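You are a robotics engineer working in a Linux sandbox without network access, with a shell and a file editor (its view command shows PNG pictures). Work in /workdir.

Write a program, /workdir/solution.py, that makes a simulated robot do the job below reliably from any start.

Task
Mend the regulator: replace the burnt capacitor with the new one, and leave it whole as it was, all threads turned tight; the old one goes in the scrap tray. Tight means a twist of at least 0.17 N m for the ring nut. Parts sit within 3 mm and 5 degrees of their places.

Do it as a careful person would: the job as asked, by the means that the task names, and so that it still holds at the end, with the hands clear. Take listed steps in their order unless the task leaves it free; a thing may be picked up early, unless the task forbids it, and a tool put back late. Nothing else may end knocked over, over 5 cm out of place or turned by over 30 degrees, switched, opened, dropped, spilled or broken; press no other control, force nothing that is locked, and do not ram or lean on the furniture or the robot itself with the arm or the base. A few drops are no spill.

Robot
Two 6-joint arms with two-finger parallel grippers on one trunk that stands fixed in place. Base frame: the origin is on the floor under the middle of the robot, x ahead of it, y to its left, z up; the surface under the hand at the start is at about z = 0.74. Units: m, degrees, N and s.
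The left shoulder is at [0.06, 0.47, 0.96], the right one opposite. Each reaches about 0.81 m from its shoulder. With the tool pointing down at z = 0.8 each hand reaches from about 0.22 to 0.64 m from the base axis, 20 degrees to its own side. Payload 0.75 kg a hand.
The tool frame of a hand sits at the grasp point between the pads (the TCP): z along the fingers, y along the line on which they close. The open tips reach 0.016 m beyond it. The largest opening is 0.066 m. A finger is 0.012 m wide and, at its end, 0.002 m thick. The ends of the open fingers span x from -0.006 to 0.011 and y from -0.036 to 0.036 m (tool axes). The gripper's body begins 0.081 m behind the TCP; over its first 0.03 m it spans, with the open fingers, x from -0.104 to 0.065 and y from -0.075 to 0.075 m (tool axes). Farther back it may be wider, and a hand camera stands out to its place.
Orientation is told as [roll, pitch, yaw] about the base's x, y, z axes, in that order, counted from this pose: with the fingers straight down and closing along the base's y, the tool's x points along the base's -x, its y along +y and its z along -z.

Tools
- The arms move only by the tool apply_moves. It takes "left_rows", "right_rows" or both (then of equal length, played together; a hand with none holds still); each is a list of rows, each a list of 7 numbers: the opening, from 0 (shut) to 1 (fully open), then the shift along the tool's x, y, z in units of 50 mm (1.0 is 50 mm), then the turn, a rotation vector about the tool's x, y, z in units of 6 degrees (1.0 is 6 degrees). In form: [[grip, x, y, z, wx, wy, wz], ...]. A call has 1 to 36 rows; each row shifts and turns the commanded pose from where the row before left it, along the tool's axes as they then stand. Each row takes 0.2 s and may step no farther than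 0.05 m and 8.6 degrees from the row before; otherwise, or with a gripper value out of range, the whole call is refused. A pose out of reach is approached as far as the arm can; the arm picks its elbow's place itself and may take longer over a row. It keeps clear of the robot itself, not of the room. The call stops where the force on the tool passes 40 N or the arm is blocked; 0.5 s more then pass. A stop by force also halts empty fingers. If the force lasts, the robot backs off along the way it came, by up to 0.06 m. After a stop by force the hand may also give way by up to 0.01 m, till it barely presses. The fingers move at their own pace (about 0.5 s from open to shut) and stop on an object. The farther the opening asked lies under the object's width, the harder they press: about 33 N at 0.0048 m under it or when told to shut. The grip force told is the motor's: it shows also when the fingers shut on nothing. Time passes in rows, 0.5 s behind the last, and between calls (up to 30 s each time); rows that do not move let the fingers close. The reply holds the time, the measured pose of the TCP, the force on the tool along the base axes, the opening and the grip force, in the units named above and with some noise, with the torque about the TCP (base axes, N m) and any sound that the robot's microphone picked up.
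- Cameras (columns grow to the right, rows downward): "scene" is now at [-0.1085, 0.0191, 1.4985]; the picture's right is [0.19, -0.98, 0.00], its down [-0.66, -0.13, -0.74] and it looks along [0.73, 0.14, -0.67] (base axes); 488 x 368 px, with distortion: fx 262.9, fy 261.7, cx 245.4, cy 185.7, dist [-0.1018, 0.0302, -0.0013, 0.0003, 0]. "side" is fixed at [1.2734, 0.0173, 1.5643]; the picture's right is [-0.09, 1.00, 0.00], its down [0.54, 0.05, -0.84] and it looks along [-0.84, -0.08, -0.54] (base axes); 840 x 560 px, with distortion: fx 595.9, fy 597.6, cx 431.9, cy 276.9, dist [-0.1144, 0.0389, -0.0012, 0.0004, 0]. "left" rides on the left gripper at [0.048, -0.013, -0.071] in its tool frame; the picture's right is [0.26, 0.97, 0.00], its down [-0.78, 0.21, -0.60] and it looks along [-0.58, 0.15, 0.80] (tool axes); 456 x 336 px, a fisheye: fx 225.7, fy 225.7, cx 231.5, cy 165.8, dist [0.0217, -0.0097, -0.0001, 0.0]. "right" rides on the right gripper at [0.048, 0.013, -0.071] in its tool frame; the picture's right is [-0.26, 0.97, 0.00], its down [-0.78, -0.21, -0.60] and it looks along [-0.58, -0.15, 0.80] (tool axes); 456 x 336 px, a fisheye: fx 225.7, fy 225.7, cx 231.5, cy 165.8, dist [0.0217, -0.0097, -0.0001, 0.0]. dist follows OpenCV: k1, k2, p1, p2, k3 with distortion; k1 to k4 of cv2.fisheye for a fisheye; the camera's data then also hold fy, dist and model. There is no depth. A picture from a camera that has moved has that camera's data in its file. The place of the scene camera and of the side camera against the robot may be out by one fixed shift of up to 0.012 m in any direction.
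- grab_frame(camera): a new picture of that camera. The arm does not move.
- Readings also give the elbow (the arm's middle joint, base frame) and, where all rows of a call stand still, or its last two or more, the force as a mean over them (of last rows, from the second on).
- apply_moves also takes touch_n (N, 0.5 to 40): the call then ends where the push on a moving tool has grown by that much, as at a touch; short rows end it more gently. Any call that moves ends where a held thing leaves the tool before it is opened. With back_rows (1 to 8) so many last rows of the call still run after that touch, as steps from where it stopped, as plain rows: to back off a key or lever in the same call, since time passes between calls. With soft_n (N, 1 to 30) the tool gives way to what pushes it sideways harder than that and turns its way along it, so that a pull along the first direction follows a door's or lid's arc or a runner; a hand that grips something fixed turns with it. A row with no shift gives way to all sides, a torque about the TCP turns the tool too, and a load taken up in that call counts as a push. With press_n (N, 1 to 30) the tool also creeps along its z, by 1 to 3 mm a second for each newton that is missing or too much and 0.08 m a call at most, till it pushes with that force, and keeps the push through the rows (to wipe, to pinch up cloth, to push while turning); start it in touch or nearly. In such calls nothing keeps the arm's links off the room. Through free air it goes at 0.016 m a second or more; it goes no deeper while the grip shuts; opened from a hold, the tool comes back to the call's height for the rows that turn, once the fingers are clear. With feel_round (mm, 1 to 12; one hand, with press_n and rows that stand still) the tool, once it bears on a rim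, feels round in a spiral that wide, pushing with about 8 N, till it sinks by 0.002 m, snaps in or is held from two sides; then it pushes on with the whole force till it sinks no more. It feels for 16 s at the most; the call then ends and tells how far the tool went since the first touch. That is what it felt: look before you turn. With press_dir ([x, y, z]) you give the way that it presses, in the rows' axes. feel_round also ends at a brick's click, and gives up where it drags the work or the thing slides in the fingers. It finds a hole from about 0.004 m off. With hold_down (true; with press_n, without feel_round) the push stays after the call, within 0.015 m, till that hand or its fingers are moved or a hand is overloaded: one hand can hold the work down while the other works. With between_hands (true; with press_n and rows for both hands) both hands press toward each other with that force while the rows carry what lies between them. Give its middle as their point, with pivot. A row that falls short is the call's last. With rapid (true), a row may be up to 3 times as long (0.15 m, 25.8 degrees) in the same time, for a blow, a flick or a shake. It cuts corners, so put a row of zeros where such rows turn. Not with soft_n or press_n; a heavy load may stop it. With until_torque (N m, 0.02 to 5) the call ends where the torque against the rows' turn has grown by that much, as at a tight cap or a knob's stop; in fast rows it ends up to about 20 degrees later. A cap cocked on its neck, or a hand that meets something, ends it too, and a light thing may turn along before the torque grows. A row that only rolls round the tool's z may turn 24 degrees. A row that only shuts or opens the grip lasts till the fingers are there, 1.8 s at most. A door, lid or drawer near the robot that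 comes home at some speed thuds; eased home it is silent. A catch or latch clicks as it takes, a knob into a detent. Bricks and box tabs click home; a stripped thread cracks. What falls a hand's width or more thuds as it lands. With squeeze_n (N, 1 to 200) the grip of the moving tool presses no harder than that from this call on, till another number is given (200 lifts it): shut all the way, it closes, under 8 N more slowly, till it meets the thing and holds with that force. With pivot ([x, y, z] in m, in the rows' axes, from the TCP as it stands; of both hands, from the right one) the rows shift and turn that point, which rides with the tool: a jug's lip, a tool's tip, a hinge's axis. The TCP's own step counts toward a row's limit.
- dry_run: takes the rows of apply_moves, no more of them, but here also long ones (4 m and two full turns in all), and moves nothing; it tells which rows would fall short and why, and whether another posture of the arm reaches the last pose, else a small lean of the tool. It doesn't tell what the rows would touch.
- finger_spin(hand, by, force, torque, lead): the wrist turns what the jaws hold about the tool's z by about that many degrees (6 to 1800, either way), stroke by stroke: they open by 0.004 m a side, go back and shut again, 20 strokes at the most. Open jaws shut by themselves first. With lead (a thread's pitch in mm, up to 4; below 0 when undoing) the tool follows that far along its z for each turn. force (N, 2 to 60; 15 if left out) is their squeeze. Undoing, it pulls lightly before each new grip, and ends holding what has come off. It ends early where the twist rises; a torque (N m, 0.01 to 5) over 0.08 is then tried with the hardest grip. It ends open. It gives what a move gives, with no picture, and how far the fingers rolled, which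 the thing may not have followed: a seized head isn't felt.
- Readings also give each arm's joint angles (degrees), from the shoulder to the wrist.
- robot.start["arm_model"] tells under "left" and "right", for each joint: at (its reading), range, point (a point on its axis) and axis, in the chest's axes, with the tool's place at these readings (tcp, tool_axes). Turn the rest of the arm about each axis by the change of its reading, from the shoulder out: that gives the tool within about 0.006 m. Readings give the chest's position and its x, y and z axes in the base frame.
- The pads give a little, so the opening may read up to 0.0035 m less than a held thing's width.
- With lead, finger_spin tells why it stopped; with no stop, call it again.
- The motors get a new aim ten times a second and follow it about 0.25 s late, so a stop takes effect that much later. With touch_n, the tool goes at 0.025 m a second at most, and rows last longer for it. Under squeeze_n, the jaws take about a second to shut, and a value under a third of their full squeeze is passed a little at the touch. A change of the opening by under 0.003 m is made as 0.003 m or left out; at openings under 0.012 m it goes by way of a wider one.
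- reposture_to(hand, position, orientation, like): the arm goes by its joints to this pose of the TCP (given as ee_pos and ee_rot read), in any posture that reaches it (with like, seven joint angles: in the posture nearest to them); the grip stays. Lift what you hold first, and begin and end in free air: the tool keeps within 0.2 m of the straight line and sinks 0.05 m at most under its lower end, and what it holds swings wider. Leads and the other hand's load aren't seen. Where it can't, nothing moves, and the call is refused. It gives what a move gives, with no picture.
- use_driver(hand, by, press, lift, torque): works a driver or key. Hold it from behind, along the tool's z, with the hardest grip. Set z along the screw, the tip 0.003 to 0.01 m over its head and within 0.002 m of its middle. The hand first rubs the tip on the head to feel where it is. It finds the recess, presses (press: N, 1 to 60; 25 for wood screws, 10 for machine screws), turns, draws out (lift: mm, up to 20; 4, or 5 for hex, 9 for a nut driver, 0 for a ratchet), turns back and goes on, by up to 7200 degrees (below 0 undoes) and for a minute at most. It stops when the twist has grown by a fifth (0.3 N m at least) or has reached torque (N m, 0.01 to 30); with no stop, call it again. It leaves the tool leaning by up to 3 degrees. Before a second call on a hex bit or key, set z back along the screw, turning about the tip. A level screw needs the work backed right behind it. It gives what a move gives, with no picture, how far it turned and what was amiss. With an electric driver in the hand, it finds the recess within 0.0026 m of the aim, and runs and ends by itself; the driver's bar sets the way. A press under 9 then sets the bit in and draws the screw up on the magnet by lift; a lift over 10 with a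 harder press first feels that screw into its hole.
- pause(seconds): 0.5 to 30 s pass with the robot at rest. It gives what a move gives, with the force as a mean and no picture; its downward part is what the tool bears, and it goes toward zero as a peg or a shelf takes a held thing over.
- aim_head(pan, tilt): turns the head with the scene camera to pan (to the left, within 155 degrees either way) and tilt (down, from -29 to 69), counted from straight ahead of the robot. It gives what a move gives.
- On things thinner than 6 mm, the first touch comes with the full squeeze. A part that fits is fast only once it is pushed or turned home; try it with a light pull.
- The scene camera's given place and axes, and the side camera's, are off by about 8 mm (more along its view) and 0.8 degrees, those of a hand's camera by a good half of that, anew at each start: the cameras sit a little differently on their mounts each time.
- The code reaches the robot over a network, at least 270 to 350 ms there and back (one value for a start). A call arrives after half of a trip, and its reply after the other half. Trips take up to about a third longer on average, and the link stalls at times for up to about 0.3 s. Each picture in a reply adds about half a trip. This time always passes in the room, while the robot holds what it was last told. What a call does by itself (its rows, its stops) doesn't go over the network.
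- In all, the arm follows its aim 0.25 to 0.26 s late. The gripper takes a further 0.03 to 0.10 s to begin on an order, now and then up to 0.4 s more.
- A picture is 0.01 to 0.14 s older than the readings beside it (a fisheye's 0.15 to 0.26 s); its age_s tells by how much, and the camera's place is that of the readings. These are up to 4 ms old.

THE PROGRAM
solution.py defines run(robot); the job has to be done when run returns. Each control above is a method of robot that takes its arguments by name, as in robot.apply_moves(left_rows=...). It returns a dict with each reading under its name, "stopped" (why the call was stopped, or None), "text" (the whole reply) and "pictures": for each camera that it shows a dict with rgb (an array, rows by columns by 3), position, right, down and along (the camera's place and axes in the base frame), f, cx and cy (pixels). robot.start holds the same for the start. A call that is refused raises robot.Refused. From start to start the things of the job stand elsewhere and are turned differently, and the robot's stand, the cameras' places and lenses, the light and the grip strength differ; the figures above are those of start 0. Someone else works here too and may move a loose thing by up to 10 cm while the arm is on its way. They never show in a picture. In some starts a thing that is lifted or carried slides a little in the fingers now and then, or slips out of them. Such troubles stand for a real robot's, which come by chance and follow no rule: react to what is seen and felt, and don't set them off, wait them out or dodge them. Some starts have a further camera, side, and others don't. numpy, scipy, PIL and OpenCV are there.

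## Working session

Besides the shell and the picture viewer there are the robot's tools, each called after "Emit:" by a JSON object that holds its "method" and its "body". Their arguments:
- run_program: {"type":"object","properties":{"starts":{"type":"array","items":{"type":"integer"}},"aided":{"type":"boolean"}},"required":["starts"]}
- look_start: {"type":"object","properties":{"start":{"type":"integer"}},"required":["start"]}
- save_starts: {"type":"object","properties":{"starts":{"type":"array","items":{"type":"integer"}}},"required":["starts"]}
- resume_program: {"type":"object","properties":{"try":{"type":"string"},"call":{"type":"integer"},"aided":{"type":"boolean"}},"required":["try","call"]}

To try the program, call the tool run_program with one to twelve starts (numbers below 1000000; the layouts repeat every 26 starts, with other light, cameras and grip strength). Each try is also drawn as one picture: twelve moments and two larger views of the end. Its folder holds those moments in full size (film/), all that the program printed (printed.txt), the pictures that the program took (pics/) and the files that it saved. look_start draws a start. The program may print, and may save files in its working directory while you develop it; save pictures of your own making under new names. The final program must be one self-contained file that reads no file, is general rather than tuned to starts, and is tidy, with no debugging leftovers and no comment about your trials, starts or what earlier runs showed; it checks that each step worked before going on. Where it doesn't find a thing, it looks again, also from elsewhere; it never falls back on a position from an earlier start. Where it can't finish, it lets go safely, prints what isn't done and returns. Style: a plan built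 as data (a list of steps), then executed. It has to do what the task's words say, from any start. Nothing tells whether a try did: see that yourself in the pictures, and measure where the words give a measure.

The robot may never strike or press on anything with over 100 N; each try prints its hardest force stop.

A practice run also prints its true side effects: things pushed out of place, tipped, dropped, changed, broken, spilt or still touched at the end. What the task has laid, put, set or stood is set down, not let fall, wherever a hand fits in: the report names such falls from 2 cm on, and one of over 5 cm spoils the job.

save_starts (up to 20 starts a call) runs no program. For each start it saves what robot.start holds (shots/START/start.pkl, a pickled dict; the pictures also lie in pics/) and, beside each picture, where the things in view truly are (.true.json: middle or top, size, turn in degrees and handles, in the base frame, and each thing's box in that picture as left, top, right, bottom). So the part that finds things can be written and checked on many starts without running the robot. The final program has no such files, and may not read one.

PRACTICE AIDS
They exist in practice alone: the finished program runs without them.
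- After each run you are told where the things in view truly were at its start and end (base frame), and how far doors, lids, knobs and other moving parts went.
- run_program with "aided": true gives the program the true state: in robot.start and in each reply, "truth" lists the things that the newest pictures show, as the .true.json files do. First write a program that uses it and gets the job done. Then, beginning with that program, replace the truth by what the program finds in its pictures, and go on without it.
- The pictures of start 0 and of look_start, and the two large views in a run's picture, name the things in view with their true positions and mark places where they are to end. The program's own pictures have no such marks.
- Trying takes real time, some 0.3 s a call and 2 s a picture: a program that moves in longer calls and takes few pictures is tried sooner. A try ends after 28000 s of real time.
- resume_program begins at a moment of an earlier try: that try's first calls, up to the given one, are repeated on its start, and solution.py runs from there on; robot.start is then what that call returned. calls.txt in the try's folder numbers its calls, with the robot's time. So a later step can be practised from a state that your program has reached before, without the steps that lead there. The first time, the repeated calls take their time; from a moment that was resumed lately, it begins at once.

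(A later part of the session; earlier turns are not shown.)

```bash
cd /workdir; cat dev/f1.py dev/m1.py
```

```text
# ---------------------------------------------------------------- the fingers in a hand's own camera

# Corners of a finger in the tool's axes (mm), y counted from its pad: far edge, tip, near edge.
FINGER_LINES = [((-21.1, 5.6, -40.0), (-0.9, 0.0, 16.0), 24), ((-0.9, 0.0, 16.0), (8.7, 0.1, 16.1), 5),
                ((8.7, 2.1, 16.3), (15.1, 15.3, -15.0), 14)]
FINGER_HULLS = [
    [(-0.9, 0, 16), (8.7, 0, 16.2), (8.7, 2.1, 16.3), (-29, 7, -60), (-29, 22, -60), (15.5, 3.2, -17), (15.5, 16, -17),
     (15.5, 7, -54), (15.5, 20, -54)],
    [(16 + 9 * np.cos(a), y, -39 + 9 * np.sin(a)) for a in np.arange(12) * np.pi / 6 for y in (4, 23.5)]
    + [(x, y, -66) for x in (-20, 22) for y in (7, 25)],
]


def finger_edges(width):
    P, D = [], []
    for side in (-1, 1):
        for a, b, n in FINGER_LINES:
            a, b = np.array(a) * MM, np.array(b) * MM
            margin = min(0.25, 2 * MM / np.linalg.norm(b - a))
            P.append((a + np.linspace(margin, 1 - margin, n)[:, None] * (b - a) + [0, width / 2, 0]) * [1, side, 1])
            D.append(np.tile(unit(b - a) * [1, side, 1] * side, (n, 1)))
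    return np.vstack(P), np.vstack(D)


def without_fingers(pic, mount, width):
    return pic.hiding(apply(inv(mount), (np.array(hull) * MM + [0, width / 2, 0]) * [1, side, 1])
                      for side in (-1, 1) for hull in FINGER_HULLS)


def fit_mount(pic, nominal, width):
    """Where the camera sits on the tool, from the outlines of the dark fingers. Also gives the share that matched."""
    P, D = finger_edges(width)
    value = cv2.GaussianBlur(pic.rgb.max(2).astype(np.float32), (0, 0), 0.7)
    weight, mount, rows = spread(4.5, 0.4) ** -2.0, nominal, np.arange(len(P))
    for reach in (36, 20, 10, 5, 3):
        uv, _, normal = image_edges(pic, inv(mount), P, D)
        s = np.arange(-reach - 3, reach + 3.01, 0.25)
        line = uv[:, None] - s[None, :, None] * normal[:, None]
        profile = map_coordinates(value, [line[..., 1], line[..., 0]], order=1, mode='nearest')
        rise = profile[:, 8:] - profile[:, :-8]
        inside = np.pad(profile, ((0, 0), (8, 0)), mode='edge')[:, :rise.shape[1]]
        score = rise * np.clip((100 - inside) / 30, 0.01, 1)
        i = np.clip(score.argmax(1), 2, rise.shape[1] - 3)
        a, b, c = rise[rows, i - 2], rise[rows, i], rise[rows, i + 2]
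        offset = s[i + 4] + 0.5 * np.clip(0.5 * (a - c) / np.minimum(a - 2 * b + c, -1e-9), -1, 1)
        target, like = uv - offset[:, None] * normal, np.clip(score[rows, i] / 25, 0, 1)
        for soften in (4, 2, 1, 1):
            uv = pic.project(apply(inv(mount), P))
            miss = ((target - uv) * normal).sum(1)
            J = np.stack([((pic.project(apply(inv(nudged(mount, 1e-5 * e)), P)) - uv) * normal).sum(1) / 1e-5 for e in np.eye(6)], 1)
            w = like / (1 + (miss / (0.12 * reach * soften)) ** 2) / (0.15 * reach) ** 2
            mount = nudged(mount, np.linalg.solve(J.T @ (J * w[:, None]) + np.diag(weight), J.T @ (w * miss) + weight * between(mount, nominal)))
    return mount, float((like * (abs(miss) < 0.8)).mean())


# ---------------------------------------------------------------- arms

JOINTS = [0, 1, 3, 4, 5, 6]
WRIST, REACH = 0.2, 0.57
OPENING = 0.066
GIVE = np.radians([0.3, 0.32, 0.28, 0.4, 0.4, 0.0])
DRAG = np.radians([[-0.04, -1.07, -0.38, -0.04, -0.1, 0.0], [0.04, 0.59, 0.35, 0.04, 0.1, 0.0]])


class Arm:
    """The kinematics of one arm."""

    def __init__(self, start, side):
        model = start['arm_model'][side]
        chest = frame(start['chest position'], nearest_rotation(np.array(start['chest axes']).T))
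        self.at, self.range = np.radians(model['at'])[JOINTS], np.radians(model['range'])[JOINTS]
        self.points = apply(chest, np.array(model['point'])[JOINTS])
        self.axes = unit(np.array(model['axis'])[JOINTS]) @ chest[:3, :3].T
        self.tool = chest @ frame(model['tcp'], nearest_rotation(np.array(model['tool_axes']).T))
        self.shoulder = self.points[1]

    def chain(self, q):
        """The tool's pose and its Jacobian."""
        R, t, axes, points = np.eye(3), np.zeros(3), np.empty((6, 3)), np.empty((6, 3))
        for j in range(6):
            axes[j], points[j] = R @ self.axes[j], R @ self.points[j] + t
            R = R @ cv2.Rodrigues(self.axes[j] * (q[j] - self.at[j]))[0]
            t = points[j] - R @ self.points[j]
        T = frame(t, R) @ self.tool
        return T, np.vstack([np.cross(axes, T[:3, 3] - points).T, axes.T])

    def forward(self, q):
        return self.chain(q)[0]

    def solve(self, T, q):
        for _ in range(25):
            now, J = self.chain(q)
            miss = between(now, T)
            if abs(miss).max() < 2e-6:
                break
            step = np.linalg.solve(J.T @ J + 1e-5 * np.eye(6), J.T @ miss)
            q = q + step * min(1.0, 0.3 / abs(step).max())
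        return q

    def stretch(self, T):
        """How far the wrist is from the shoulder with the tool at T."""
        return np.linalg.norm(apply(T, [0, 0, -WRIST]) - self.shoulder)


def line(A, B, step, degrees=5.5):
    """Poses on the straight way from A to B, without A."""
    dist, angle = gap(A, B)
    n = max(1, int(np.ceil(max(dist / step, angle / degrees))))
    return [nudged(A, between(A, B) * (i + 1) / n) for i in range(n)]


class Hand:
    """Moves one hand to true poses, making up for the joints' friction and for the offsets that its camera finds."""

    def __init__(self, link, start, side):
        self.link, self.side, self.arm = link, side, Arm(start, side)
        self.offset, self.usual, self.looks = np.zeros(6), np.zeros(6), 0
        self.drag, self.grip = DRAG.copy(), 1.0
        self.update(start)
        pic = Picture(start['pictures'][side])
        self.mount = fit_mount(pic, inv(self.read) @ pic.told, self.width)[0]

    def update(self, reply):
        value = lambda name: np.array(reply[f'{self.side}_{name}'], float)
        self.read = frame(value('ee_pos'), Rotation.from_euler('xyz', value('ee_rot'), degrees=True).as_matrix()) @ DOWN
        self.q = self.arm.solve(self.read, np.radians(value('joint angles'))[JOINTS])
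        self.force, self.torque = value('wrist_force'), value('ft_torque')
        self.width, self.squeeze = float(value('width')), float(value('grasp_force'))

    @property
    def pose(self):
        return self.arm.forward(self.q + self.offset)

    def belief(self):
        """Where the tool should be before a picture tells more: at the place last found, and turned as it usually is."""
        sigma = (spread(8, 3), spread(4, 1.5), spread(3, (0.6, 0.6, 1.0)))[min(self.looks, 2)]
        return Fit(None, frame(self.pose[:3, 3], self.arm.forward(self.q + self.usual)[:3, :3]), sigma)

    def found_at(self, pose):
        self.offset = self.arm.solve(pose, self.q + self.offset) - self.q
        self.usual = self.usual + (self.offset - self.usual) / np.clip(self.looks, 1, 5)
        self.looks += 1

    def strain(self, pose):
        """Above 1 where a pose is out of the arm's reach or too near the end of a joint's range."""
        q = self.arm.solve(pose, self.q + self.offset) - self.offset
        room = np.minimum(q - self.arm.range[:, 0], self.arm.range[:, 1] - q).min()
        return max(self.arm.stretch(pose) / REACH, 1.1 - room)

    def lead(self):
        """How far each joint's aim lies beyond the joint, judged by its motor's torque."""
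        T, J = self.arm.chain(self.q)
        lever = J[:3, :3].T - np.cross(J[3:, :3].T, WRIST * T[:3, 2])
        return -GIVE * np.r_[lever @ self.force, J[3:, 3:].T @ self.torque]

    def rows(self, path, grip, push):
        """Rows that take the hand along a path of true poses and end with a push, and each joint's last travel."""
        q, lead = self.q, self.lead()
        aims, travel = [self.arm.forward(q + lead)], np.zeros(6)
        for i, pose in enumerate(path):
            step = self.arm.solve(pose, q + self.offset) - self.offset - q
            travel = np.where(step * travel > 0, travel + step, step)
            lead = lead + (np.where(step > 0, self.drag[1], self.drag[0]) - lead) * np.minimum(0.85, abs(travel) / np.radians(0.15))
            if i == 0:
                aims += line(aims[-1], self.arm.forward(q + lead), 0.04)
            q = q + step
            aims += line(aims[-1], self.arm.forward(q + lead), 0.048, 8.0)
        if push is not None:
            strain = GIVE * (self.arm.chain(q)[1][:3].T @ push)
            lead = lead + (np.where(strain > 0, self.drag[1], self.drag[0]) - lead) * np.minimum(1, abs(strain) / np.radians(0.3))
            aims += line(aims[-1], self.arm.forward(q + lead + strain), 0.005)
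        return steps(aims, grip), travel

    def send(self, rows, **options):
        for i in range(0, len(rows), 36):
            reply = self.link.call('apply_moves', **{self.side + '_rows': rows[i:i + 36]}, **options)
            if reply['stopped']:
                break
        self.grip = rows[-1][0]
        return reply['stopped']

    def move(self, *poses, grip=None, step=0.03, push=None, **options):
        """Goes through the poses; tells why it was stopped, if it was."""
        path = [self.pose]
        for pose in poses:
            path += line(path[-1], pose, step)
        rows, travel = self.rows(path[1:], self.grip if grip is None else grip, push)
        stopped = self.send(rows + [row(rows[-1][0])] * 2, **options)
        if not stopped and not options and push is None:
            seen = np.clip(self.lead(), DRAG[0] - np.radians(0.5), DRAG[1] + np.radians(0.5))
            for k, moved in enumerate((travel < -np.radians(1), travel > np.radians(1))):
                self.drag[k, 1:3] += 0.5 * (moved * (seen - self.drag[k]))[1:3]
        return stopped

    def settle(self, pose, mm=0.8, tries=5, **options):
        """Goes to a pose and corrects till the hand reads it."""
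        for _ in range(tries):
            stopped = self.move(pose, **options)
            dist, angle = gap(self.pose, pose)
            if stopped or (dist < mm * MM and angle < 0.6 * mm):
                break
        return stopped

    def ease(self):
        """Takes the strain out of the joints, so that the hand doesn't jump when it lets go."""
        aim = self.arm.forward(self.q + self.lead())
        return self.send(steps([aim] + line(aim, self.arm.forward(self.q), 0.01), self.grip))

    def roll(self, degrees, **options):
        """Rolls about the tool's own axis, clockwise as seen from the wrist."""
        return self.send(rolling(self.grip, degrees), **options)

    def regrip(self, pose, degrees, width):
        """Opens the fingers, rolls by some degrees to a pose, and shuts them again."""
        grip = width / OPENING
        rows = self.rows(line(self.pose, pose @ turn('z', -degrees), 0.03), grip, None)[0]
        return self.send([row(grip)] + rows + rolling(grip, degrees) + [row(grip)] * 2 + [row(0)])

    def fingers(self, width, **options):
        return self.send([row(min(1.0, width / OPENING))], **options)


def row(grip, move=(0, 0, 0), spin=(0, 0, 0)):
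    return [float(v) for v in (grip, *np.divide(move, 0.05), *np.degrees(spin) / 6)]


def rolling(grip, degrees):
    n = int(abs(degrees) / 23) + 1
    return [row(grip, spin=(0, 0, np.radians(degrees) / n))] * n


def steps(aims, grip):
    return [row(grip, s[:3, 3], rotvec(s[:3, :3])) for s in (inv(a) @ b for a, b in zip(aims, aims[1:]))]


class Link:
    """Passes calls to the robot and their readings to the hands."""

    def __init__(self, robot):
        self.robot, self.heard = robot, ''
        self.hands = [Hand(self, robot.start, side) for side in ('left', 'right')]

    def call(self, name, **arguments):
        reply = getattr(self.robot, name)(**arguments)
        self.heard = ' '.join(line for line in reply['text'].splitlines() if line.startswith('heard'))
        for hand in self.hands:
            if hand.side + '_ee_pos' in reply:
                hand.update(reply)
        return reply
```

```bash
cd /workdir; cat dev/w1.py dev/b1.py
```

```text
# ---------------------------------------------------------------- the things of the job

TABLE_TOP, BOARD_TOP = 0.74, 0.764
SHAFT, SOCKET = 30.0, -22.0
DIGITS = [(30, -21.5, 2.3, 'red ink'), (11.6, -10.7, 1.1, 'ink'), (11.1, 10.8, 2.3, 'ink'), (30, 21.5, 2.3, 'ink'), (48.6, 10.8, 2.2, 'ink')]


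def walls(x, y, height, thick, floor, material, **options):
    """An open box."""
    return [Box(a, b, (0, height), material, **options) for a, b in (
        ((-x, x), (y - thick, y)), ((-x, x), (-y, thick - y)), ((x - thick, x), (-y, y)), ((-x, thick - x), (-y, y)))
    ] + [Box((-x, x), (-y, y), (0, floor), material, 0)]


# Each thing's origin is the middle of its foot; x runs along the regulator, toward its knob.
SHAPES = {
    'table': [Box((-2000, 2000), (-2000, 2000), (-10, 0), 'table', 0)],
    'board': [Box((-300, 300), (-160, 160), (0, 24), 'board', 8, 'board edge')],
    'tray': [Box((-55, 55), (-44.3, 44.3), (0, 24), 'red', corner=10), Box((-30, 30), (-44.5, -44), (5, 20), 'white', 0)],
    'regulator': walls(60, 29, 11, 2.8, 2, 'slate') + [
        Box((-49, 49), (-25, 25), (2, 5), 'green'), Box((-34.9, -9.1), (-21.9, 21.9), (5, 16), 'white', 2),
        Box((-47.7, -38.5), (-12, 12), (5, 14), 'blue', 2), Drum(13, (5, 29.5), 'black', 2, SHAFT),
        Drum(9.5, (29, 38), 'black', 0, SHAFT), Drum(6.2, (38, 51), 'white', 1.5, SHAFT), Drum(2.9, (51, 62), 'white', 1.5, SHAFT)],
    'cover': [Box((-60.2, 60.2), (-29.2, 29.2), (0, 31), 'cream'), Drum(6.1, (31, 31.05), 'ink', 1.5, SHAFT)] + [
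        Box((x - w, x + w), (y - 4.1, y + 4.1), (31, 31.05), ink, 2, corner=0.5) for x, y, w, ink in DIGITS],
    'nut': [Drum(12.4, (0, 8.6), 'polished brass', sides='brass'), Drum(6.1, (8.6, 8.7), 'hole', 1.0)],
    'knob': [Drum(14.5, (0, 14.7), 'gloss', sides='black'), Box((-1.2, 1.2), (-14, -3), (14.5, 15.2), 'white', 1.0)],
    'burnt capacitor': [Box((-9, 9), (-18, 18), (5, 31), 'brown', 1.5)],
    'new capacitor': [Box((-9, 9), (-18, 18), (5, 31), 'black', 1.5)],
}
SIZES = {'board': (600, 320, 24), 'tray': (110, 90, 25), 'regulator': (120, 58, 40), 'cover': (120, 58, 31), 'nut': (25, 25, 9),
         'knob': (30, 30, 16), 'burnt capacitor': (18, 36, 31), 'new capacitor': (18, 36, 31)}
SYMMETRY = {'nut': 0.01, 'new capacitor': 180, 'burnt capacitor': 180}
RAISED = {'new capacitor': 2 * MM}
SEATS = {name: shift(x * MM, 0, z * MM) for name, x, z in (
    ('cover', 0, 11), ('nut', SHAFT, 42), ('knob', SHAFT, 53), ('burnt capacitor', SOCKET, 6), ('new capacitor', SOCKET, 6))}


def gripper_shapes(width):
    """A rough hull of a gripper in its tool's axes, to tell what it hides from the other hand's camera."""
    w = width / 2 / MM
    return [Box(x, (-y, y), z, 'unknown', 0) for x, y, z in (
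        ((-8, 13), w + 8, (0, 18)), ((-15, 17), w + 16, (-20, 0)), ((-32, 27), w + 26, (-70, -20)),
        ((-32, 32), 78, (-120, -62)), ((-106, 67), 35, (-200, -78)))]


class Thing:
    """A rigid thing. Its seat is its pose on its host: the regulator, a hand, or the room (None)."""

    def __init__(self, name):
        self.name, self.shapes = name, SHAPES[name]
        self.host, self.seat, self.sigma = None, None, on_surface(12, 6)

    @property
    def pose(self):
        return self.seat if self.host is None else self.host.pose @ self.seat

    @property
    def root(self):
        return self.host.root if isinstance(self.host, Thing) else self

    @property
    def hull(self):
        size = np.array(SIZES[self.name]) * MM
        return apply(self.pose, corners(size * [-0.5, -0.5, 0], size * [0.5, 0.5, 1]))

    def covers(self, points, margin=0.0):
        """Which points lie over or under this thing."""
        return (abs(apply(inv(self.pose), points)[..., :2]) < np.array(SIZES[self.name][:2]) * MM / 2 + margin).all(-1)

    def put(self, pose, host=None):
        self.host, self.seat = host, pose if host is None else inv(host.pose) @ pose

    def stand(self, pose, z):
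        """Notes that it stands upright at a height. Of the turns that look alike, the one that points right is taken."""
        self.put(standing(*pose[:2, 3], z, wrap(yaw_of(pose) + 90, SYMMETRY.get(self.name, 360)) - 90))


SEEN, SURE = 0.3, 0.45
FIXED = spread(0.01, 0.01)


def on_surface(mm, degrees):
    return spread((mm, mm, 0.01), (0.01, 0.01, degrees))


class Bench:
    """What is known of the things, kept up to date from pictures."""

    def __init__(self, link):
        self.link = link
        self.things = {name: Thing(name) for name in SHAPES}
        self['table'].put(shift(z=TABLE_TOP))
        for name in ('cover', 'nut', 'knob', 'burnt capacitor'):
            self.seat(self[name])

    def __getitem__(self, name):
        return self.things[name]

    def seat(self, part):
        part.host, part.seat = self['regulator'], SEATS[part.name]

    def whole(self, thing):
        """The shapes of a thing and of all that sits on it."""
        return thing.shapes + [Placed(s, t.seat) for t in self.things.values() if t.host is thing for s in t.shapes]

    def held(self, hand):
        return next((t for t in self.things.values() if t.host is hand), None)

    def loose(self):
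        return [t for t in self.things.values() if t.host is None and t.seat is not None and t.name != 'table']

    def scene(self, viewer, without=()):
        """All that is known to be there, as a camera on the viewer (a hand or None) would see it."""
        things = [t for t in self.things.values() if t.root is t and t.seat is not None and t not in without]
        return ([(self.whole(t), t.pose) for t in things]
                + [(gripper_shapes(h.width), h.pose) for h in self.link.hands if h is not viewer])

    def level(self, points):
        """The height of the board or the table under some points."""
        on_board = self['board'].seat is not None and self['board'].covers(points)
        return np.where(on_board, BOARD_TOP, TABLE_TOP)

    def free(self, points, margin, but):
        """Which points keep a margin from the loose things."""
        clear = np.ones(np.shape(points)[:-1], bool)
        for t in self.loose():
            if t is not but and t.name != 'board':
                clear &= ~t.covers(points, margin)
        return clear

    def picture(self, hand):
        camera = hand.side if hand else 'scene'
        pic = Picture(self.link.call('grab_frame', camera=camera)['pictures'][camera])
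        return without_fingers(pic, hand.mount, hand.width) if hand else pic

    def search(self, pic, camera, thing, around, radius, swing, viewer=None, levels=(BOARD_TOP, TABLE_TOP)):
        """The likeliest pose of a thing near a given one, and how well it agrees with the picture."""
        shapes, backdrop = self.whole(thing), self.scene(viewer, [thing])
        ground = [(t.shapes, t.pose) for t in (self['table'], self['board']) if t.seat is not None and t is not thing]
        known = [t.hull for t in self.things.values() if t.root.seat is not None and t.root is not thing and t.name not in ('table', 'board')]
        known += [apply(h.pose, corners(b.lo, b.hi)) for h in self.link.hands if h is not viewer for b in gripper_shapes(h.width)]
        rest = pic.hiding(apply(inv(camera), hull) for hull in known)
        best, most = (around, 0.0), 0.0
        for z in levels:
            allowed = lambda p: (thing.name == 'board') | (self.level(p) == z) & self.free(p, 0.005, thing)
            start = standing(*around[:2, 3], z + RAISED.get(thing.name, 0), yaw_of(around))
            for rough, pose in scan(rest, camera, shapes, start, radius, swing, ground, allowed):
                fit, eye = Fit(shapes, pose, on_surface(10, 10)), Fit(None, camera, spread((0.01, 0.01, 5), 0.7))
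                refine(pic, eye, np.eye(4), [fit], backdrop, (5, 3, 2))
                score = agreement(pic, eye.pose, shapes, fit.pose, backdrop + [(shapes, fit.pose)])[0]
                if rough * score > most:
                    seen = camera @ inv(eye.pose) @ fit.pose
                    best, most = (standing(*seen[:2, 3], start[2, 3], yaw_of(seen)), score), rough * score
        return best

    def align(self, pic, hand, start, reaches):
        """Fits the hand and the things in its view to a picture. Gives the hand's fit, and each seen thing's fit and agreement."""
        carried = [self.held(h) for h in self.link.hands if h is not hand and self.held(h)]
        near = [t for t in self.loose() + carried if t.name == 'board' or gap(t.pose, hand.pose)[0] < 0.35]
        while True:
            tool = hand.belief()
            tool.pose = start
            fits = {t: Fit(self.whole(t), t.pose, spread(4, 1) if t.host else t.sigma) for t in near}
            backdrop = self.scene(hand, near)
            refine(pic, tool, hand.mount, list(fits.values()), backdrop, reaches)
            scene = backdrop + [(f.shapes, f.pose) for f in fits.values()]
            scores = {t: agreement(pic, tool.pose @ hand.mount, f.shapes, f.pose, scene)[0] for t, f in fits.items()}
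            if all(scores[t] >= SEEN for t in near):
                return tool, fits, scores
            near = [t for t in near if scores[t] >= SEEN]

    def check_grip(self, pic, hand):
        """Finds how the held thing sits in the fingers, where it may have slid or swung."""
        thing = self.held(hand)
        shapes, back = self.whole(thing), inv(hand.pose)
        backdrop = [(s, back @ pose) for s, pose in self.scene(hand, [thing])]
        fit = Fit(shapes, thing.seat, spread((1.5, 0.3, 1.5), (0.5, 2, 5 if thing.name == 'knob' else 0.5)))
        refine(pic, Fit(None, np.eye(4), FIXED), hand.mount, [fit], backdrop, (8, 5, 3, 2, 2))
        score = agreement(pic, hand.mount, shapes, fit.pose, backdrop + [(shapes, fit.pose)])[0]
        if score >= SEEN:
            thing.seat = fit.pose
        return score

    def look(self, hand, target, radius=0.13):
        """Takes a picture with a hand's camera and corrects the places of the hand and of the things. Tells if the target was seen."""
        pic = self.picture(hand)
        if self.held(hand):
            self.check_grip(pic, hand)
        camera, first = hand.pose @ hand.mount, not hand.looks
        starts, reaches = [hand.pose], (22, 14, 9, 5, 3, 2, 2) if first else (9, 6, 4, 3, 2, 2)
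        if first:
            found = self.search(pic, camera, target, target.pose, 0.06, 15, hand, [self.level(target.pose[:3, 3])])[0]
            starts.append(target.pose @ inv(found) @ hand.pose)
        tool, fits, scores = max((self.align(pic, hand, s, reaches) for s in starts), key=lambda a: sum(a[2].values()))
        if scores.get(target, 0) < SURE and radius:
            pose, score = self.search(pic, tool.pose @ hand.mount, target, target.pose, radius, 50, hand)
            if score > max(SEEN, scores.get(target, 0)) + 0.05:
                target.stand(pose, pose[2, 3])
                target.sigma = on_surface(8, 5)
                tool, fits, scores = self.align(pic, hand, tool.pose, reaches)
        for thing, fit in fits.items():
            if thing.host:
                thing.host.found_at(fit.pose @ inv(thing.seat))
            else:
                thing.stand(fit.pose, thing.pose[2, 3])
                thing.sigma = np.maximum(fit.error, on_surface(*{'board': (0.5, 0.3), 'knob': (2, 8)}.get(thing.name, (2, 2))))
        if fits:
            hand.found_at(tool.pose)
        return target in fits
```

```bash
cd /workdir; cat dev/j1.py
```

```text
# ---------------------------------------------------------------- the job

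TIP = 16 * MM
PITCH, THREAD = 1.5 * MM, 9 * MM
TIGHT = 0.17
LANDING = {'new capacitor': 5, 'cover': 20, 'nut': 15, 'knob': 9}
WORK_SPOT = (0.315, -0.02)
ASIDE = {'knob': (0.295, -0.145), 'nut': (0.295, -0.195), 'cover': (0.295, -0.29)}
REST = {'left': standing(0.30, 0.38, 0.98, 45) @ DOWN, 'right': standing(0.30, -0.32, 0.98, -45) @ DOWN}


def grasp(height, yaw=0.0, tilt=0.0, x=0.0, pad=1.0):
    """A pose of the tool in a thing's axes: the point of the finger tips at pad (mm along the tool's x) lies
    at x and height (mm), and the tool leans back by tilt, with its camera on top."""
    return shift(x * MM, 0, height * MM) @ turn('z', yaw) @ turn('y', tilt) @ DOWN @ shift(-pad * MM, 0, -TIP)


GRASPS = {'regulator': grasp(18, 180, 10, 3), 'knob': grasp(3.5, 0, 15, pad=2), 'nut': grasp(2), 'cover': grasp(15),
          'burnt capacitor': grasp(22, 0, 35, pad=4), 'new capacitor': grasp(22, 0, 35, pad=4)}
HOLDS = {'knob': grasp(42, 180, 48, 2, -1), 'nut': grasp(42, 180, 48, -45, -1), 'burnt capacitor': grasp(14, 180, 48, -45, -1)}
WATCH = grasp(60, 180, 55, -95, -1)


def up(pose, mm):
    return shift(z=mm * MM) @ pose


class Trouble(Exception):
    """A step didn't work out."""


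class Job:
    def __init__(self, robot):
        self.link = Link(robot)
        self.left, self.right = self.link.hands
        self.bench = Bench(self.link)
        self.regulator = self.bench['regulator']
        self.home = None

    # ---- moving and looking

    def check(self, hand, stopped=None):
        """Makes sure that a move wasn't stopped and that what was held still is."""
        thing = self.bench.held(hand)
        if thing and not self.fits(hand, thing):
            pose = thing.pose
            thing.put(standing(*pose[:2, 3], self.bench.level(pose[:3, 3]), yaw_of(pose)))
            raise Trouble(f'the {thing.name} slipped out of the fingers')
        if stopped:
            raise Trouble(f'the {hand.side} hand was stopped: {stopped}')

    def fits(self, hand, thing):
        return -4.5 < hand.width / MM - SIZES[thing.name][1] < 2

    def travel(self, hand, pose, mm=None, **options):
        """Goes to a pose over the top of whatever stands on the way, and there corrects to within mm."""
        here, held, way = hand.pose, self.bench.held(hand), []
        if np.linalg.norm(pose[:2, 3] - here[:2, 3]) > 0.025:
            track = np.linspace(here[:3, 3], pose[:3, 3], 20)
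            tops = [t.hull[:, 2].max() + (0.022 if t is self.regulator else 0) for t in self.bench.things.values()
                    if t.root.seat is not None and t.root.host is None and t.name != 'table' and t.covers(track, 0.07).any()]
            hang = max(TIP, here[2, 3] - held.hull[:, 2].min()) if held else TIP
            z = max(tops + [TABLE_TOP]) + hang + 0.015
            way = [shift(z=max(0, z - p[2, 3])) @ p for p in (here, pose)]
        self.check(hand, hand.move(*way, pose, **options))
        if mm and gap(hand.pose, pose)[0] > mm * MM:
            self.check(hand, hand.settle(pose, mm, **options))

    def rise(self, hand, mm, step=0.01):
        self.check(hand, hand.move(up(hand.pose, mm), step=step))

    def rest(self, hand):
        if gap(hand.pose, REST[hand.side])[0] > 0.03:
            self.rise(hand, 25)
            self.travel(hand, REST[hand.side], grip=1.0)

    def sight(self, hand, thing, where, heights, grip=None):
        """Looks at a thing from some heights (mm) above the pose where() and follows it if it has been moved."""
        for _ in range(4):
            for height in heights:
                expected = where()
                self.travel(hand, up(expected, height), grip=grip)
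                if not self.bench.look(hand, thing.root):
                    self.look_around(hand, thing.root, where)
                    break
                dist, angle = gap(expected, where())
                if dist > 0.015 or angle > 10:
                    break
            else:
                return
        raise Trouble(f'the {thing.name} could not be made out')

    def look_around(self, hand, thing, where):
        for x, y, height in ((0, 0, 110), (-0.05, 0.05, 150), (-0.05, -0.05, 150)):
            self.travel(hand, shift(x, y) @ up(where(), height))
            if self.bench.look(hand, thing, 0.2):
                return
        raise Trouble(f'the {thing.name} was not found')

    def spot(self, thing, wish):
        """A free place on the table for a thing, as near as may be to the one wished."""
        moves = np.mgrid[-3:4, -8:9].reshape(2, -1).T * 0.01
        size = np.array(SIZES[thing.name]) * MM / 2
        ground = np.mgrid[-1:1:5j, -1:1:5j, 0:1].reshape(3, -1).T * size
        for move in sorted(moves, key=np.linalg.norm):
            pose = standing(*(wish + move), TABLE_TOP, -90)
            points = apply(pose, ground)
            if not self.bench['board'].covers(points, 0.018).any() and self.bench.free(points, 0.018, thing).all():
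                return pose
        raise Trouble(f'there is no room for the {thing.name}')

    # ---- taking and leaving

    def reach(self, hand, thing, grip):
        """Brings the open fingers round a thing."""
        where = lambda: thing.pose @ grip
        top = (max(t.hull[:, 2].max() for t in self.bench.things.values() if t.root is thing.root) - where()[2, 3] + TIP) / MM
        self.sight(hand, thing, where, (top + 55, max(top, 15) + 8), grip=1.0)
        opening = min(1.0, (SIZES[thing.name][1] + 18) * MM / OPENING)
        if opening == 1.0:
            self.travel(hand, up(where(), top + 6), 1.2)
        self.travel(hand, where(), 1.2, step=0.01, grip=opening)

    def take(self, hand, thing, grip):
        self.reach(hand, thing, grip)
        hand.fingers(0)
        if not self.fits(hand, thing):
            self.release(hand)
            raise Trouble(f'the fingers missed the {thing.name}')
        seat = inv(hand.pose) @ thing.pose
        seat[1, 3] = 0.0
        thing.host, thing.seat = hand, seat

    def release(self, hand, mm=30):
        hand.ease()
        hand.fingers(hand.width + 0.014)
        self.rise(hand, mm)

    def set_down(self, hand, thing, pose, mm=2.5):
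        where = pose @ inv(thing.seat)
        self.travel(hand, up(where, 10), mm)
        self.check(hand, hand.move(up(where, -3), step=0.004))
        thing.put(standing(*thing.pose[:2, 3], pose[2, 3], yaw_of(thing.pose)))
        thing.sigma = on_surface(3, 3)
        self.release(hand)

    def steady(self, hold):
        """The left hand pins the regulator to the table with the tips of its shut fingers."""
        hand, where = self.left, lambda: self.regulator.pose @ hold
        self.rise(hand, 15)
        if hand.grip:
            self.sight(hand, self.regulator, where, (45,))
        self.travel(hand, up(where(), 15), grip=0.0)
        self.travel(hand, up(where(), 5), 1.5, step=0.005)
        self.check(hand, hand.move(where(), push=-10 * UP))

    # ---- the steps

    def survey(self):
        for hand in (self.right, self.left):
            self.rest(hand)
        bench = self.bench
        for pan, tilt in ((12, 50), (0, 44), (25, 56)):
            self.link.call('aim_head', pan=pan, tilt=tilt)
            pic = bench.picture(None)
            for name, radius, swing in (('board', 0.3, 20), ('regulator', 0.33, 180), ('tray', 0.33, 90), ('new capacitor', 0.33, 90)):
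                board = bench['board']
                if bench[name].seat is None and (name == 'board' or board.seat is not None):
                    around = standing(0.55, 0.1, 0, -90) if name == 'board' else board.pose
                    pose, score = bench.search(pic, pic.told, bench[name], around, radius, swing, None, [TABLE_TOP if name == 'board' else BOARD_TOP])
                    if score > SURE:
                        bench[name].put(pose)
            missing = [t.name for t in bench.things.values() if t.seat is None]
            if not missing:
                return
        raise Trouble('not found: ' + ', '.join(missing))

    def bring(self):
        hand, thing = self.left, self.regulator
        self.take(hand, thing, GRASPS['regulator'])
        self.home = self.home or (standing(*thing.pose[:2, 3], BOARD_TOP, yaw_of(thing.pose)), hand.offset)
        self.rise(hand, 15)
        self.set_down(hand, thing, self.spot(thing, WORK_SPOT))

    def pull(self, part):
        hand = self.right
        self.steady(HOLDS[part.name])
        self.take(hand, part, GRASPS[part.name])
        self.rise(hand, 28, step=0.002)

    def grip_nut(self, nut, yaw):
        """Takes a new grip on the nut, with the hand at a yaw against the regulator."""
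        hand = self.right
        now = wrap(yaw_of(inv(nut.pose) @ hand.pose @ DOWN) - 90) + 90
        self.check(hand, hand.regrip(nut.pose @ turn('z', yaw) @ GRASPS['nut'], now - yaw, 0.037))
        if not self.fits(hand, nut):
            raise Trouble('the fingers missed the nut')

    def unscrew(self, nut):
        hand = self.right
        self.steady(HOLDS['nut'])
        self.reach(hand, nut, GRASPS['nut'])
        for stroke in range(14):
            if stroke % 3 == 2:
                self.bench.look(hand, self.regulator, 0)
            self.grip_nut(nut, 0)
            self.check(hand, hand.roll(-180))
            nut.seat = up(SEATS['nut'], min(THREAD, (stroke + 1) * PITCH / 2) / MM)
        self.grip_nut(nut, 0)
        nut.put(nut.pose, hand)
        nut.seat[1, 3] = 0.0
        self.rise(hand, 24, step=0.004)

    def screw(self, nut):
        """Runs the nut down in half turns, then tightens it."""
        hand, idle = self.right, []
        for stroke in range(20):
            snug = hand.roll(175, until_torque=0.08)
            nut.seat = up(SEATS['nut'], max(0, THREAD - (stroke + 1) * PITCH / 2) / MM)
            if not snug:
                idle.append(hand.torque[2])
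            if stroke % 3 == 2 or snug:
                self.bench.look(hand, self.regulator, 0)
            self.grip_nut(nut, 175)
            if snug:
                if self.tighten(np.clip(np.median(idle + [0.05]), 0.03, 0.08)):
                    return
                self.grip_nut(nut, 175)
        raise Trouble('the nut does not come tight')

    def tighten(self, friction):
        """Turns on in small steps till the twist is well above what is asked, or the fingers slip. Tells if it is tight."""
        hand, twists = self.right, []
        for _ in range(9):
            self.check(hand, hand.roll(7))
            twists.append(hand.torque[2] - friction)
            if len(twists) > 2 and np.mean(twists[-3:]) > TIGHT + 0.08:
                return True
        return np.mean(twists[-5:]) > TIGHT + 0.01

    def remove(self, name):
        part, hand = self.bench[name], self.right
        if name == 'nut':
            self.unscrew(part)
        elif name == 'cover':
            self.rest(self.left)
            self.take(hand, part, GRASPS[name])
            self.rise(hand, 62, step=0.006)
        else:
            self.pull(part)
        if name in ASIDE:
            self.bench.look(hand, self.regulator)
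            self.set_down(hand, part, self.spot(part, ASIDE[name]))
        else:
            self.scrap(part)

    def scrap(self, part):
        hand, tray = self.right, self.bench['tray']

        def place():
            x, y, z = tray.pose[:3, 3] + 4 * MM * UP - 0.015 * unit((tray.pose[:3, 3] - hand.arm.shoulder) * [1, 1, 0])
            return min((standing(x, y, z, yaw) for yaw in range(-130, -60, 5)), key=lambda p: hand.strain(p @ inv(part.seat)))

        self.sight(hand, tray, lambda: place() @ inv(part.seat), (60,))
        self.set_down(hand, part, place())
        part.seat = None

    def fetch(self, part):
        hand, grip = self.right, GRASPS[part.name]
        if part.name == 'new capacitor':
            if hand.arm.stretch(part.pose @ grip) > self.left.arm.stretch(part.pose @ turn('z', 180) @ grip):
                hand, grip = self.left, turn('z', 180) @ grip
            self.rise(self.left, 35)
            self.rest(self.left if hand is self.right else self.right)
        self.take(hand, part, grip)
        self.rise(hand, 20, step=0.005)
        return hand

    def height(self, part):
        """How far (mm) a held part is above its seat."""
        return (part.pose[2, 3] - (self.regulator.pose @ SEATS[part.name])[2, 3]) / MM

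    def press(self, hand, where, forces, mm=0.0):
        """Pushes down toward a pose with rising force, and tells if something snapped home."""
        for force in forces:
            goal = where()
            goal[2, 3] = max(goal[2, 3] + mm * MM, hand.pose[2, 3] - 0.008)
            self.check(hand, hand.move(goal, step=0.002, push=-force * UP))
            if 'snap' in self.link.heard:
                return True
        return False

    def refit(self, name):
        part, hand = self.bench[name], self.right
        where = lambda yaw=0: self.regulator.pose @ SEATS[name] @ turn('z', yaw) @ inv(part.seat)
        if name == 'nut':
            self.steady(HOLDS['nut'])
        elif name == 'cover':
            self.sight(self.left, self.regulator, lambda: self.regulator.pose @ WATCH, (0,), grip=1.0)
        hand = self.fetch(part)
        if name == 'cover':
            for height in (45, 30):
                self.travel(hand, up(where(), height))
                self.bench.look(self.left, self.regulator)
        else:
            self.sight(hand, self.regulator, where, (LANDING[name] + 45, LANDING[name] + 15))
        if name == 'nut':
            hand.roll(-175)
            self.bench.look(hand, self.regulator)
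            self.travel(hand, up(where(175), 25), 1.5)
            self.travel(hand, up(where(175), 14), 1.0, step=0.003)
            self.press(hand, lambda: where(175), (2,), 9)
            self.bench.seat(part)
            self.screw(part)
        else:
            self.travel(hand, up(where(), LANDING[name] + 5), 0.8, step=0.003)
            self.press(hand, where, (2, 6, 11, 16) if name != 'cover' else (2, 3, 5))
            self.bench.seat(part)
        self.release(hand, 45)
        self.bench.look(hand, self.regulator)

    def replace(self):
        hand, thing = self.left, self.regulator
        self.rest(self.right)
        self.rise(hand, 35)
        self.take(hand, thing, GRASPS['regulator'])
        self.rise(hand, 15)
        self.sight(hand, self.bench['board'], lambda: self.home[0] @ inv(thing.seat), (25,))
        self.set_down(hand, thing, self.home[0], 1.0)
        self.bench.look(hand, thing)
        self.rest(hand)


PLAN = [
    ('survey',), ('bring',), ('remove', 'knob'), ('remove', 'nut'), ('remove', 'cover'), ('remove', 'burnt capacitor'),
    ('refit', 'new capacitor'), ('refit', 'cover'), ('refit', 'nut'), ('refit', 'knob'), ('replace',),
]
```

```bash
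cd /workdir; cat dev/harness.py; cat dev/x1.py; cat dev/f.sh dev/g.sh dev/show.py dev/off.py
```

```text
# ================================================================ DEV HARNESS
import builtins, pickle, time, os, traceback
np.set_printoptions(suppress=True, linewidth=220, precision=1)
def note(*a):
    with open('dbg.txt', 'a') as f: builtins.print(*a, file=f)
def rpy(T): return Rotation.from_matrix((T @ DOWN)[:3, :3]).as_euler('xyz', degrees=True)
def fmt(T): return f'{T[:3,3]*1000}{rpy(T)}'
def fmo(T): return f"{T[:3,3]*1000}{Rotation.from_matrix(T[:3,:3]).as_euler('xyz', degrees=True)}"
def mmdeg(d): return np.r_[d[:3]*1000, np.degrees(d[3:])]
DEV = {'n': 0, 'truth': None, 'pics': 0}
_call = Link.call
def call(self, name, **a):
    r = _call(self, name, **a); DEV['n'] += 1
    if r.get('truth'): DEV['truth'] = r['truth']
    DEV['text'] = r['text']
    s = f"#{DEV['n']} {name[:6]} t={r.get('time_s')}"
    for h in self.hands:
        if (h.side + '_rows' in a or a.get('hand') == h.side) and name != 'dry_run':
            s += f" {h.side[0].upper()}{len(a.get(h.side + '_rows', []))} {fmt(h.pose)} F{h.force} T{np.round(h.torque*100).astype(int)} w{h.width*1000:.1f} g{h.squeeze:.0f}"
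    s += ' ' + ' '.join(f'{k}={np.round(v,2) if not isinstance(v,str) else v}' for k, v in a.items() if 'rows' not in k)
    extra = [l for l in r['text'].split('\n') if l.strip() and not l.startswith(('left_', 'right_', 'time_s', 'chest', 'head', 'left joints', 'right joints'))]
    note(s, ('STOP ' + str(r['stopped'])[:100]) if r.get('stopped') else '', extra if extra and name != 'grab_frame' else '')
    return r
Link.call = call
def truth(name): return [t for t in DEV['truth'] if t['name'] == name and 'centre' in t][0]
def checkpoint(job, tag):
    robot, job.link.robot = job.link.robot, None
    def plain(o):
        return o
    with open(f"ck_{DEV['n']:03d}_{tag}.pkl", 'wb') as f:
        P = pickle.Pickler(f); P.persistent_id = lambda o: o.__name__ if isinstance(o, type) and globals().get(o.__name__) is o and o.__module__ == __name__ else None
        P.dump((job, DEV))
    job.link.robot = robot
    note(f"== checkpoint {DEV['n']} {tag}")
def restore(robot, path):
    with open(path, 'rb') as f:
        U = pickle.Unpickler(f); U.persistent_load = lambda n: globals()[n]
        job, dev = U.load()
    DEV.update(dev); job.link.robot = robot
    for n,t in job.bench.things.items(): t.shapes=SHAPES[n]
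    return job
def draw(pic, camera, scene, only=None, sc=2, gamma=0.8):
    im = cv2.resize(((pic.rgb[:, :, ::-1] / 255.) ** gamma * 255).astype(np.uint8), None, fx=sc, fy=sc, interpolation=cv2.INTER_CUBIC)
    cs, _ = cv2.findContours(cv2.resize(pic.blocked.astype(np.uint8), None, fx=sc, fy=sc, interpolation=cv2.INTER_NEAREST), cv2.RETR_LIST, cv2.CHAIN_APPROX_SIMPLE); cv2.drawContours(im, cs, -1, (255, 100, 0), 1)
    for shapes, pose in (only or scene):
        P, D, ch = outline(pic, camera, shapes, pose, scene)
        if not len(P): continue
        for u, c in zip((pic.project(apply(inv(camera) @ pose, P)) + 0.5) * sc - 0.5, ch): cv2.circle(im, tuple(np.round(u * 16).astype(int)), 12, (0, 255, 0) if c.any() else (255, 0, 255), -1, cv2.LINE_AA, 4)
    return im
def grid(ims, cols=2, out='/workdir/v/a.png'):
    ims = list(ims); h = max(i.shape[0] for i in ims); w = max(i.shape[1] for i in ims)
    ims = [cv2.copyMakeBorder(i, 0, h - i.shape[0], 0, w - i.shape[1], 0) for i in ims]
    while len(ims) % cols: ims.append(np.zeros_like(ims[0]))
    cv2.imwrite(out, np.vstack([np.hstack(ims[i:i + cols]) for i in range(0, len(ims), cols)]))

NAMES={'brown job board':'board','scrap tray':'tray','regulator base':'regulator','regulator cover':'cover','ring nut':'nut','speed knob':'knob','burnt capacitor':'burnt capacitor','new capacitor':'new capacitor'}
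def tposes(truth):
    return {NAMES[t['name']]:(standing(*t['centre'][:2],t['foot_top_z'][0],t['yaw']),t.get('tilt',0)) for t in truth or [] if t['name'] in NAMES and 'foot_top_z' in t and 'centre' in t}
def truthline():
    tp=tposes(DEV['truth'])
    out=[]
    for n,(p,t) in tp.items():
        if n in('board','tray'): continue
        if 'regulator' in tp and n in SEATS and gap(p,tp['regulator'][0]@SEATS[n])[0]<.06:
            d=inv(tp['regulator'][0]@SEATS[n])@p; out.append(f"{n[:5]} seat{np.round(d[:3,3]*1e3).astype(int)} y{yaw_of(d):.0f} t{t}")
        else: out.append(f"{n[:5]} {np.round(p[:3,3]*1e3).astype(int)} y{yaw_of(p):.0f} t{t}")
    return ' | '.join(out)
if 'Bench' in globals():
    _look,_align,_grip,_picture,_search=Bench.look,Bench.align,Bench.check_grip,Bench.picture,Bench.search
    def picture(self,hand):
        DEV['pic']=pic=_picture(self,hand)
        if DEV['truth']: note('     T:',truthline())
        return pic
    def align(self,*a):
        r=_align(self,*a); DEV['scores']={t.name[:5]:round(s,2) for t,s in r[2].items()}; return r
    def search(self,pic,camera,thing,*a):
        r=_search(self,pic,camera,thing,*a); note('     search',thing.name,fmo(r[0]),round(r[1],2)); return r
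    def check_grip(self,pic,hand):
        t=self.held(hand); b=t.seat; r=_grip(self,pic,hand); note('     grip',t.name,round(r,2),'moved',mmdeg(between(b,t.seat)),'seat',t.seat[:3,3]*1e3); return r
    def look(self,hand,target,*a):
        import copy as _c
        before={n:(t.host.name if isinstance(t.host,Thing) else t.host.side if t.host else None,t.seat,t.sigma) for n,t in self.things.items()}
        hs=[(h.q,h.offset,h.looks,h.width,h.mount,h.usual) for h in self.link.hands]; was=inv(target.pose)@hand.pose
        r=_look(self,hand,target,*a); pic=DEV.pop('pic')
        tp=tposes(DEV['truth'])
        note('     look',hand.side,target.name,r,DEV['scores'],'off',mmdeg(between(hand.read,hand.pose)),'rel',mmdeg(between(was,inv(target.pose)@hand.pose)),'err',mmdeg(between(tp[target.name][0],target.pose))[[0,1,5]] if target.name in tp else '')
        cv2.imwrite(f"l_{DEV['n']:03d}.jpg",draw(pic,hand.pose@hand.mount,self.scene(hand)))
        pickle.dump((pic.data,hand.side,target.name,a,before,hs,DEV['truth']),open(f"k_{DEV['n']:03d}.pkl",'wb'))
        return r
    Bench.look,Bench.align,Bench.check_grip,Bench.picture,Bench.search=look,align,check_grip,picture,search
def peek(job,camera):
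    job.link.call('grab_frame',camera=camera); note('     T:',truthline())
def play(job,plan):
    for name,*args in plan:
        note('=====',name,args); getattr(job,name)(*args); DEV.pop('pic',None); checkpoint(job,name+''.join(a[:4] for a in args))
def run(robot):
    j=restore(robot,'/workdir/runs/025_start0/ck_362_nearly.pkl'); L,R=j.left,j.right; b=j.bench
    part=b['nut']; hand=R; j.link.heard=''
    global THREAD; THREAD=2.25*MM
    j.screw(part); j.release(hand,45); b.look(hand,j.regulator); DEV.pop('pic',None); checkpoint(j,'tight')
    part=b['knob']; name='knob'
    where = lambda yaw=0: j.regulator.pose @ SEATS[name] @ turn('z', yaw) @ inv(part.seat)
    rel=lambda: note('   at',fmo(inv(j.regulator.pose@SEATS[part.name])@part.pose))
    j.fetch(part); j.sight(hand,j.regulator,where,(54,24)); rel(); DEV.pop('pic',None); checkpoint(j,'hover')
    j.travel(hand, up(where(), 14), 0.8, step=0.003); rel(); peek(j,'left')
    for f in (2,6,11,16):
        s=j.press(hand,where,(f,)); rel(); peek(j,'left')
        if s: break
    b.seat(part); j.release(hand,45); b.look(hand,j.regulator); DEV.pop('pic',None); checkpoint(j,'knob')
    j.replace()
grep -v -E "grab_f|^#.*g[0-9]+ *$" $1 | cut -c1-${2:-250}
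grep -v -E "grab_f" $1 | sed -E 's/(cover|nut|knob|burnt|new c) \[[^]]*\] y-?[0-9]+ t(0|90)( \| |$)//g' | cut -c1-${2:-230}
import sys,pickle,cv2,numpy as np
# show.py scale cols gamma files...
sc,cols,g=float(sys.argv[1]),int(sys.argv[2]),float(sys.argv[3]); ims=[]
for f in sys.argv[4:]:
    crop=None
    if ':' in f: f,c=f.split(':'); crop=list(map(int,c.split(',')))
    im=pickle.load(open(f,'rb'))[0]['rgb'][:,:,::-1] if f.endswith('pkl') else cv2.imread(f)
    if crop: im=im[crop[1]:crop[3],crop[0]:crop[2]]
    im=cv2.resize(((np.asarray(im)/255.)**g*255).astype(np.uint8),None,fx=sc,fy=sc,interpolation=cv2.INTER_CUBIC if sc>1 else cv2.INTER_AREA)
    cv2.putText(im,'/'.join(f.split('/')[-2:]),(5,14),0,0.5,(0,255,255),1); ims.append(im)
h=max(i.shape[0] for i in ims); w=max(i.shape[1] for i in ims)
ims=[cv2.copyMakeBorder(i,0,h-i.shape[0],0,w-i.shape[1],0) for i in ims]
while len(ims)%cols: ims.append(np.zeros_like(ims[0]))
cv2.imwrite('/workdir/v/a.png',np.vstack([np.hstack(ims[i:i+cols]) for i in range(0,len(ims),cols)]))
import sys; sys.path.insert(0,'/workdir/dev')
exec(''.join(open('/workdir/dev/'+f).read() for f in ('g1.py','v1.py','f1.py','m1.py','w1.py','b1.py','j1.py','harness.py')))
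Bench.look,Bench.align,Bench.check_grip,Bench.picture,Bench.search=_look,_align,_grip,_picture,_search
class FakeRobot:
    def __init__(s,st): s.start=pickle.load(open(f'/workdir/shots/{st}/start.pkl','rb'))
class FakeLink: pass
def loadk(f):
    """bench, hand, target, pic, truth as they were before that look"""
    data,side,target,a,before,hs,truth=pickle.load(open(f,'rb'))
    st=int(f.split('start')[1].split('/')[0])
    link=FakeLink(); link.hands=[]
    start=pickle.load(open('/workdir/shots/0/start.pkl','rb'))
    for s,(q,off,sig,w,m,*rest) in zip(('left','right'),hs):
        h=Hand.__new__(Hand); h.side=s; h.arm=Arm(start,s); h.q,h.offset,h.width,h.mount=q,off,w,m; h.read=h.arm.forward(q); h.usual=rest[0] if rest else off; h.looks=sig if rest else 3; link.hands.append(h)
    b=Bench(link); H={h.side:h for h in link.hands}
    for n,(host,seat,sig) in before.items(): b[n].host=H.get(host) or (b[host] if host else None); b[n].seat=seat; b[n].sigma=sig
    hand=H[side]; pic=without_fingers(Picture(data),hand.mount,hand.width); b.picture=lambda h:pic
    return b,hand,b[target],pic,{n:p for n,(p,t) in tposes(truth).items() if t<3}
```

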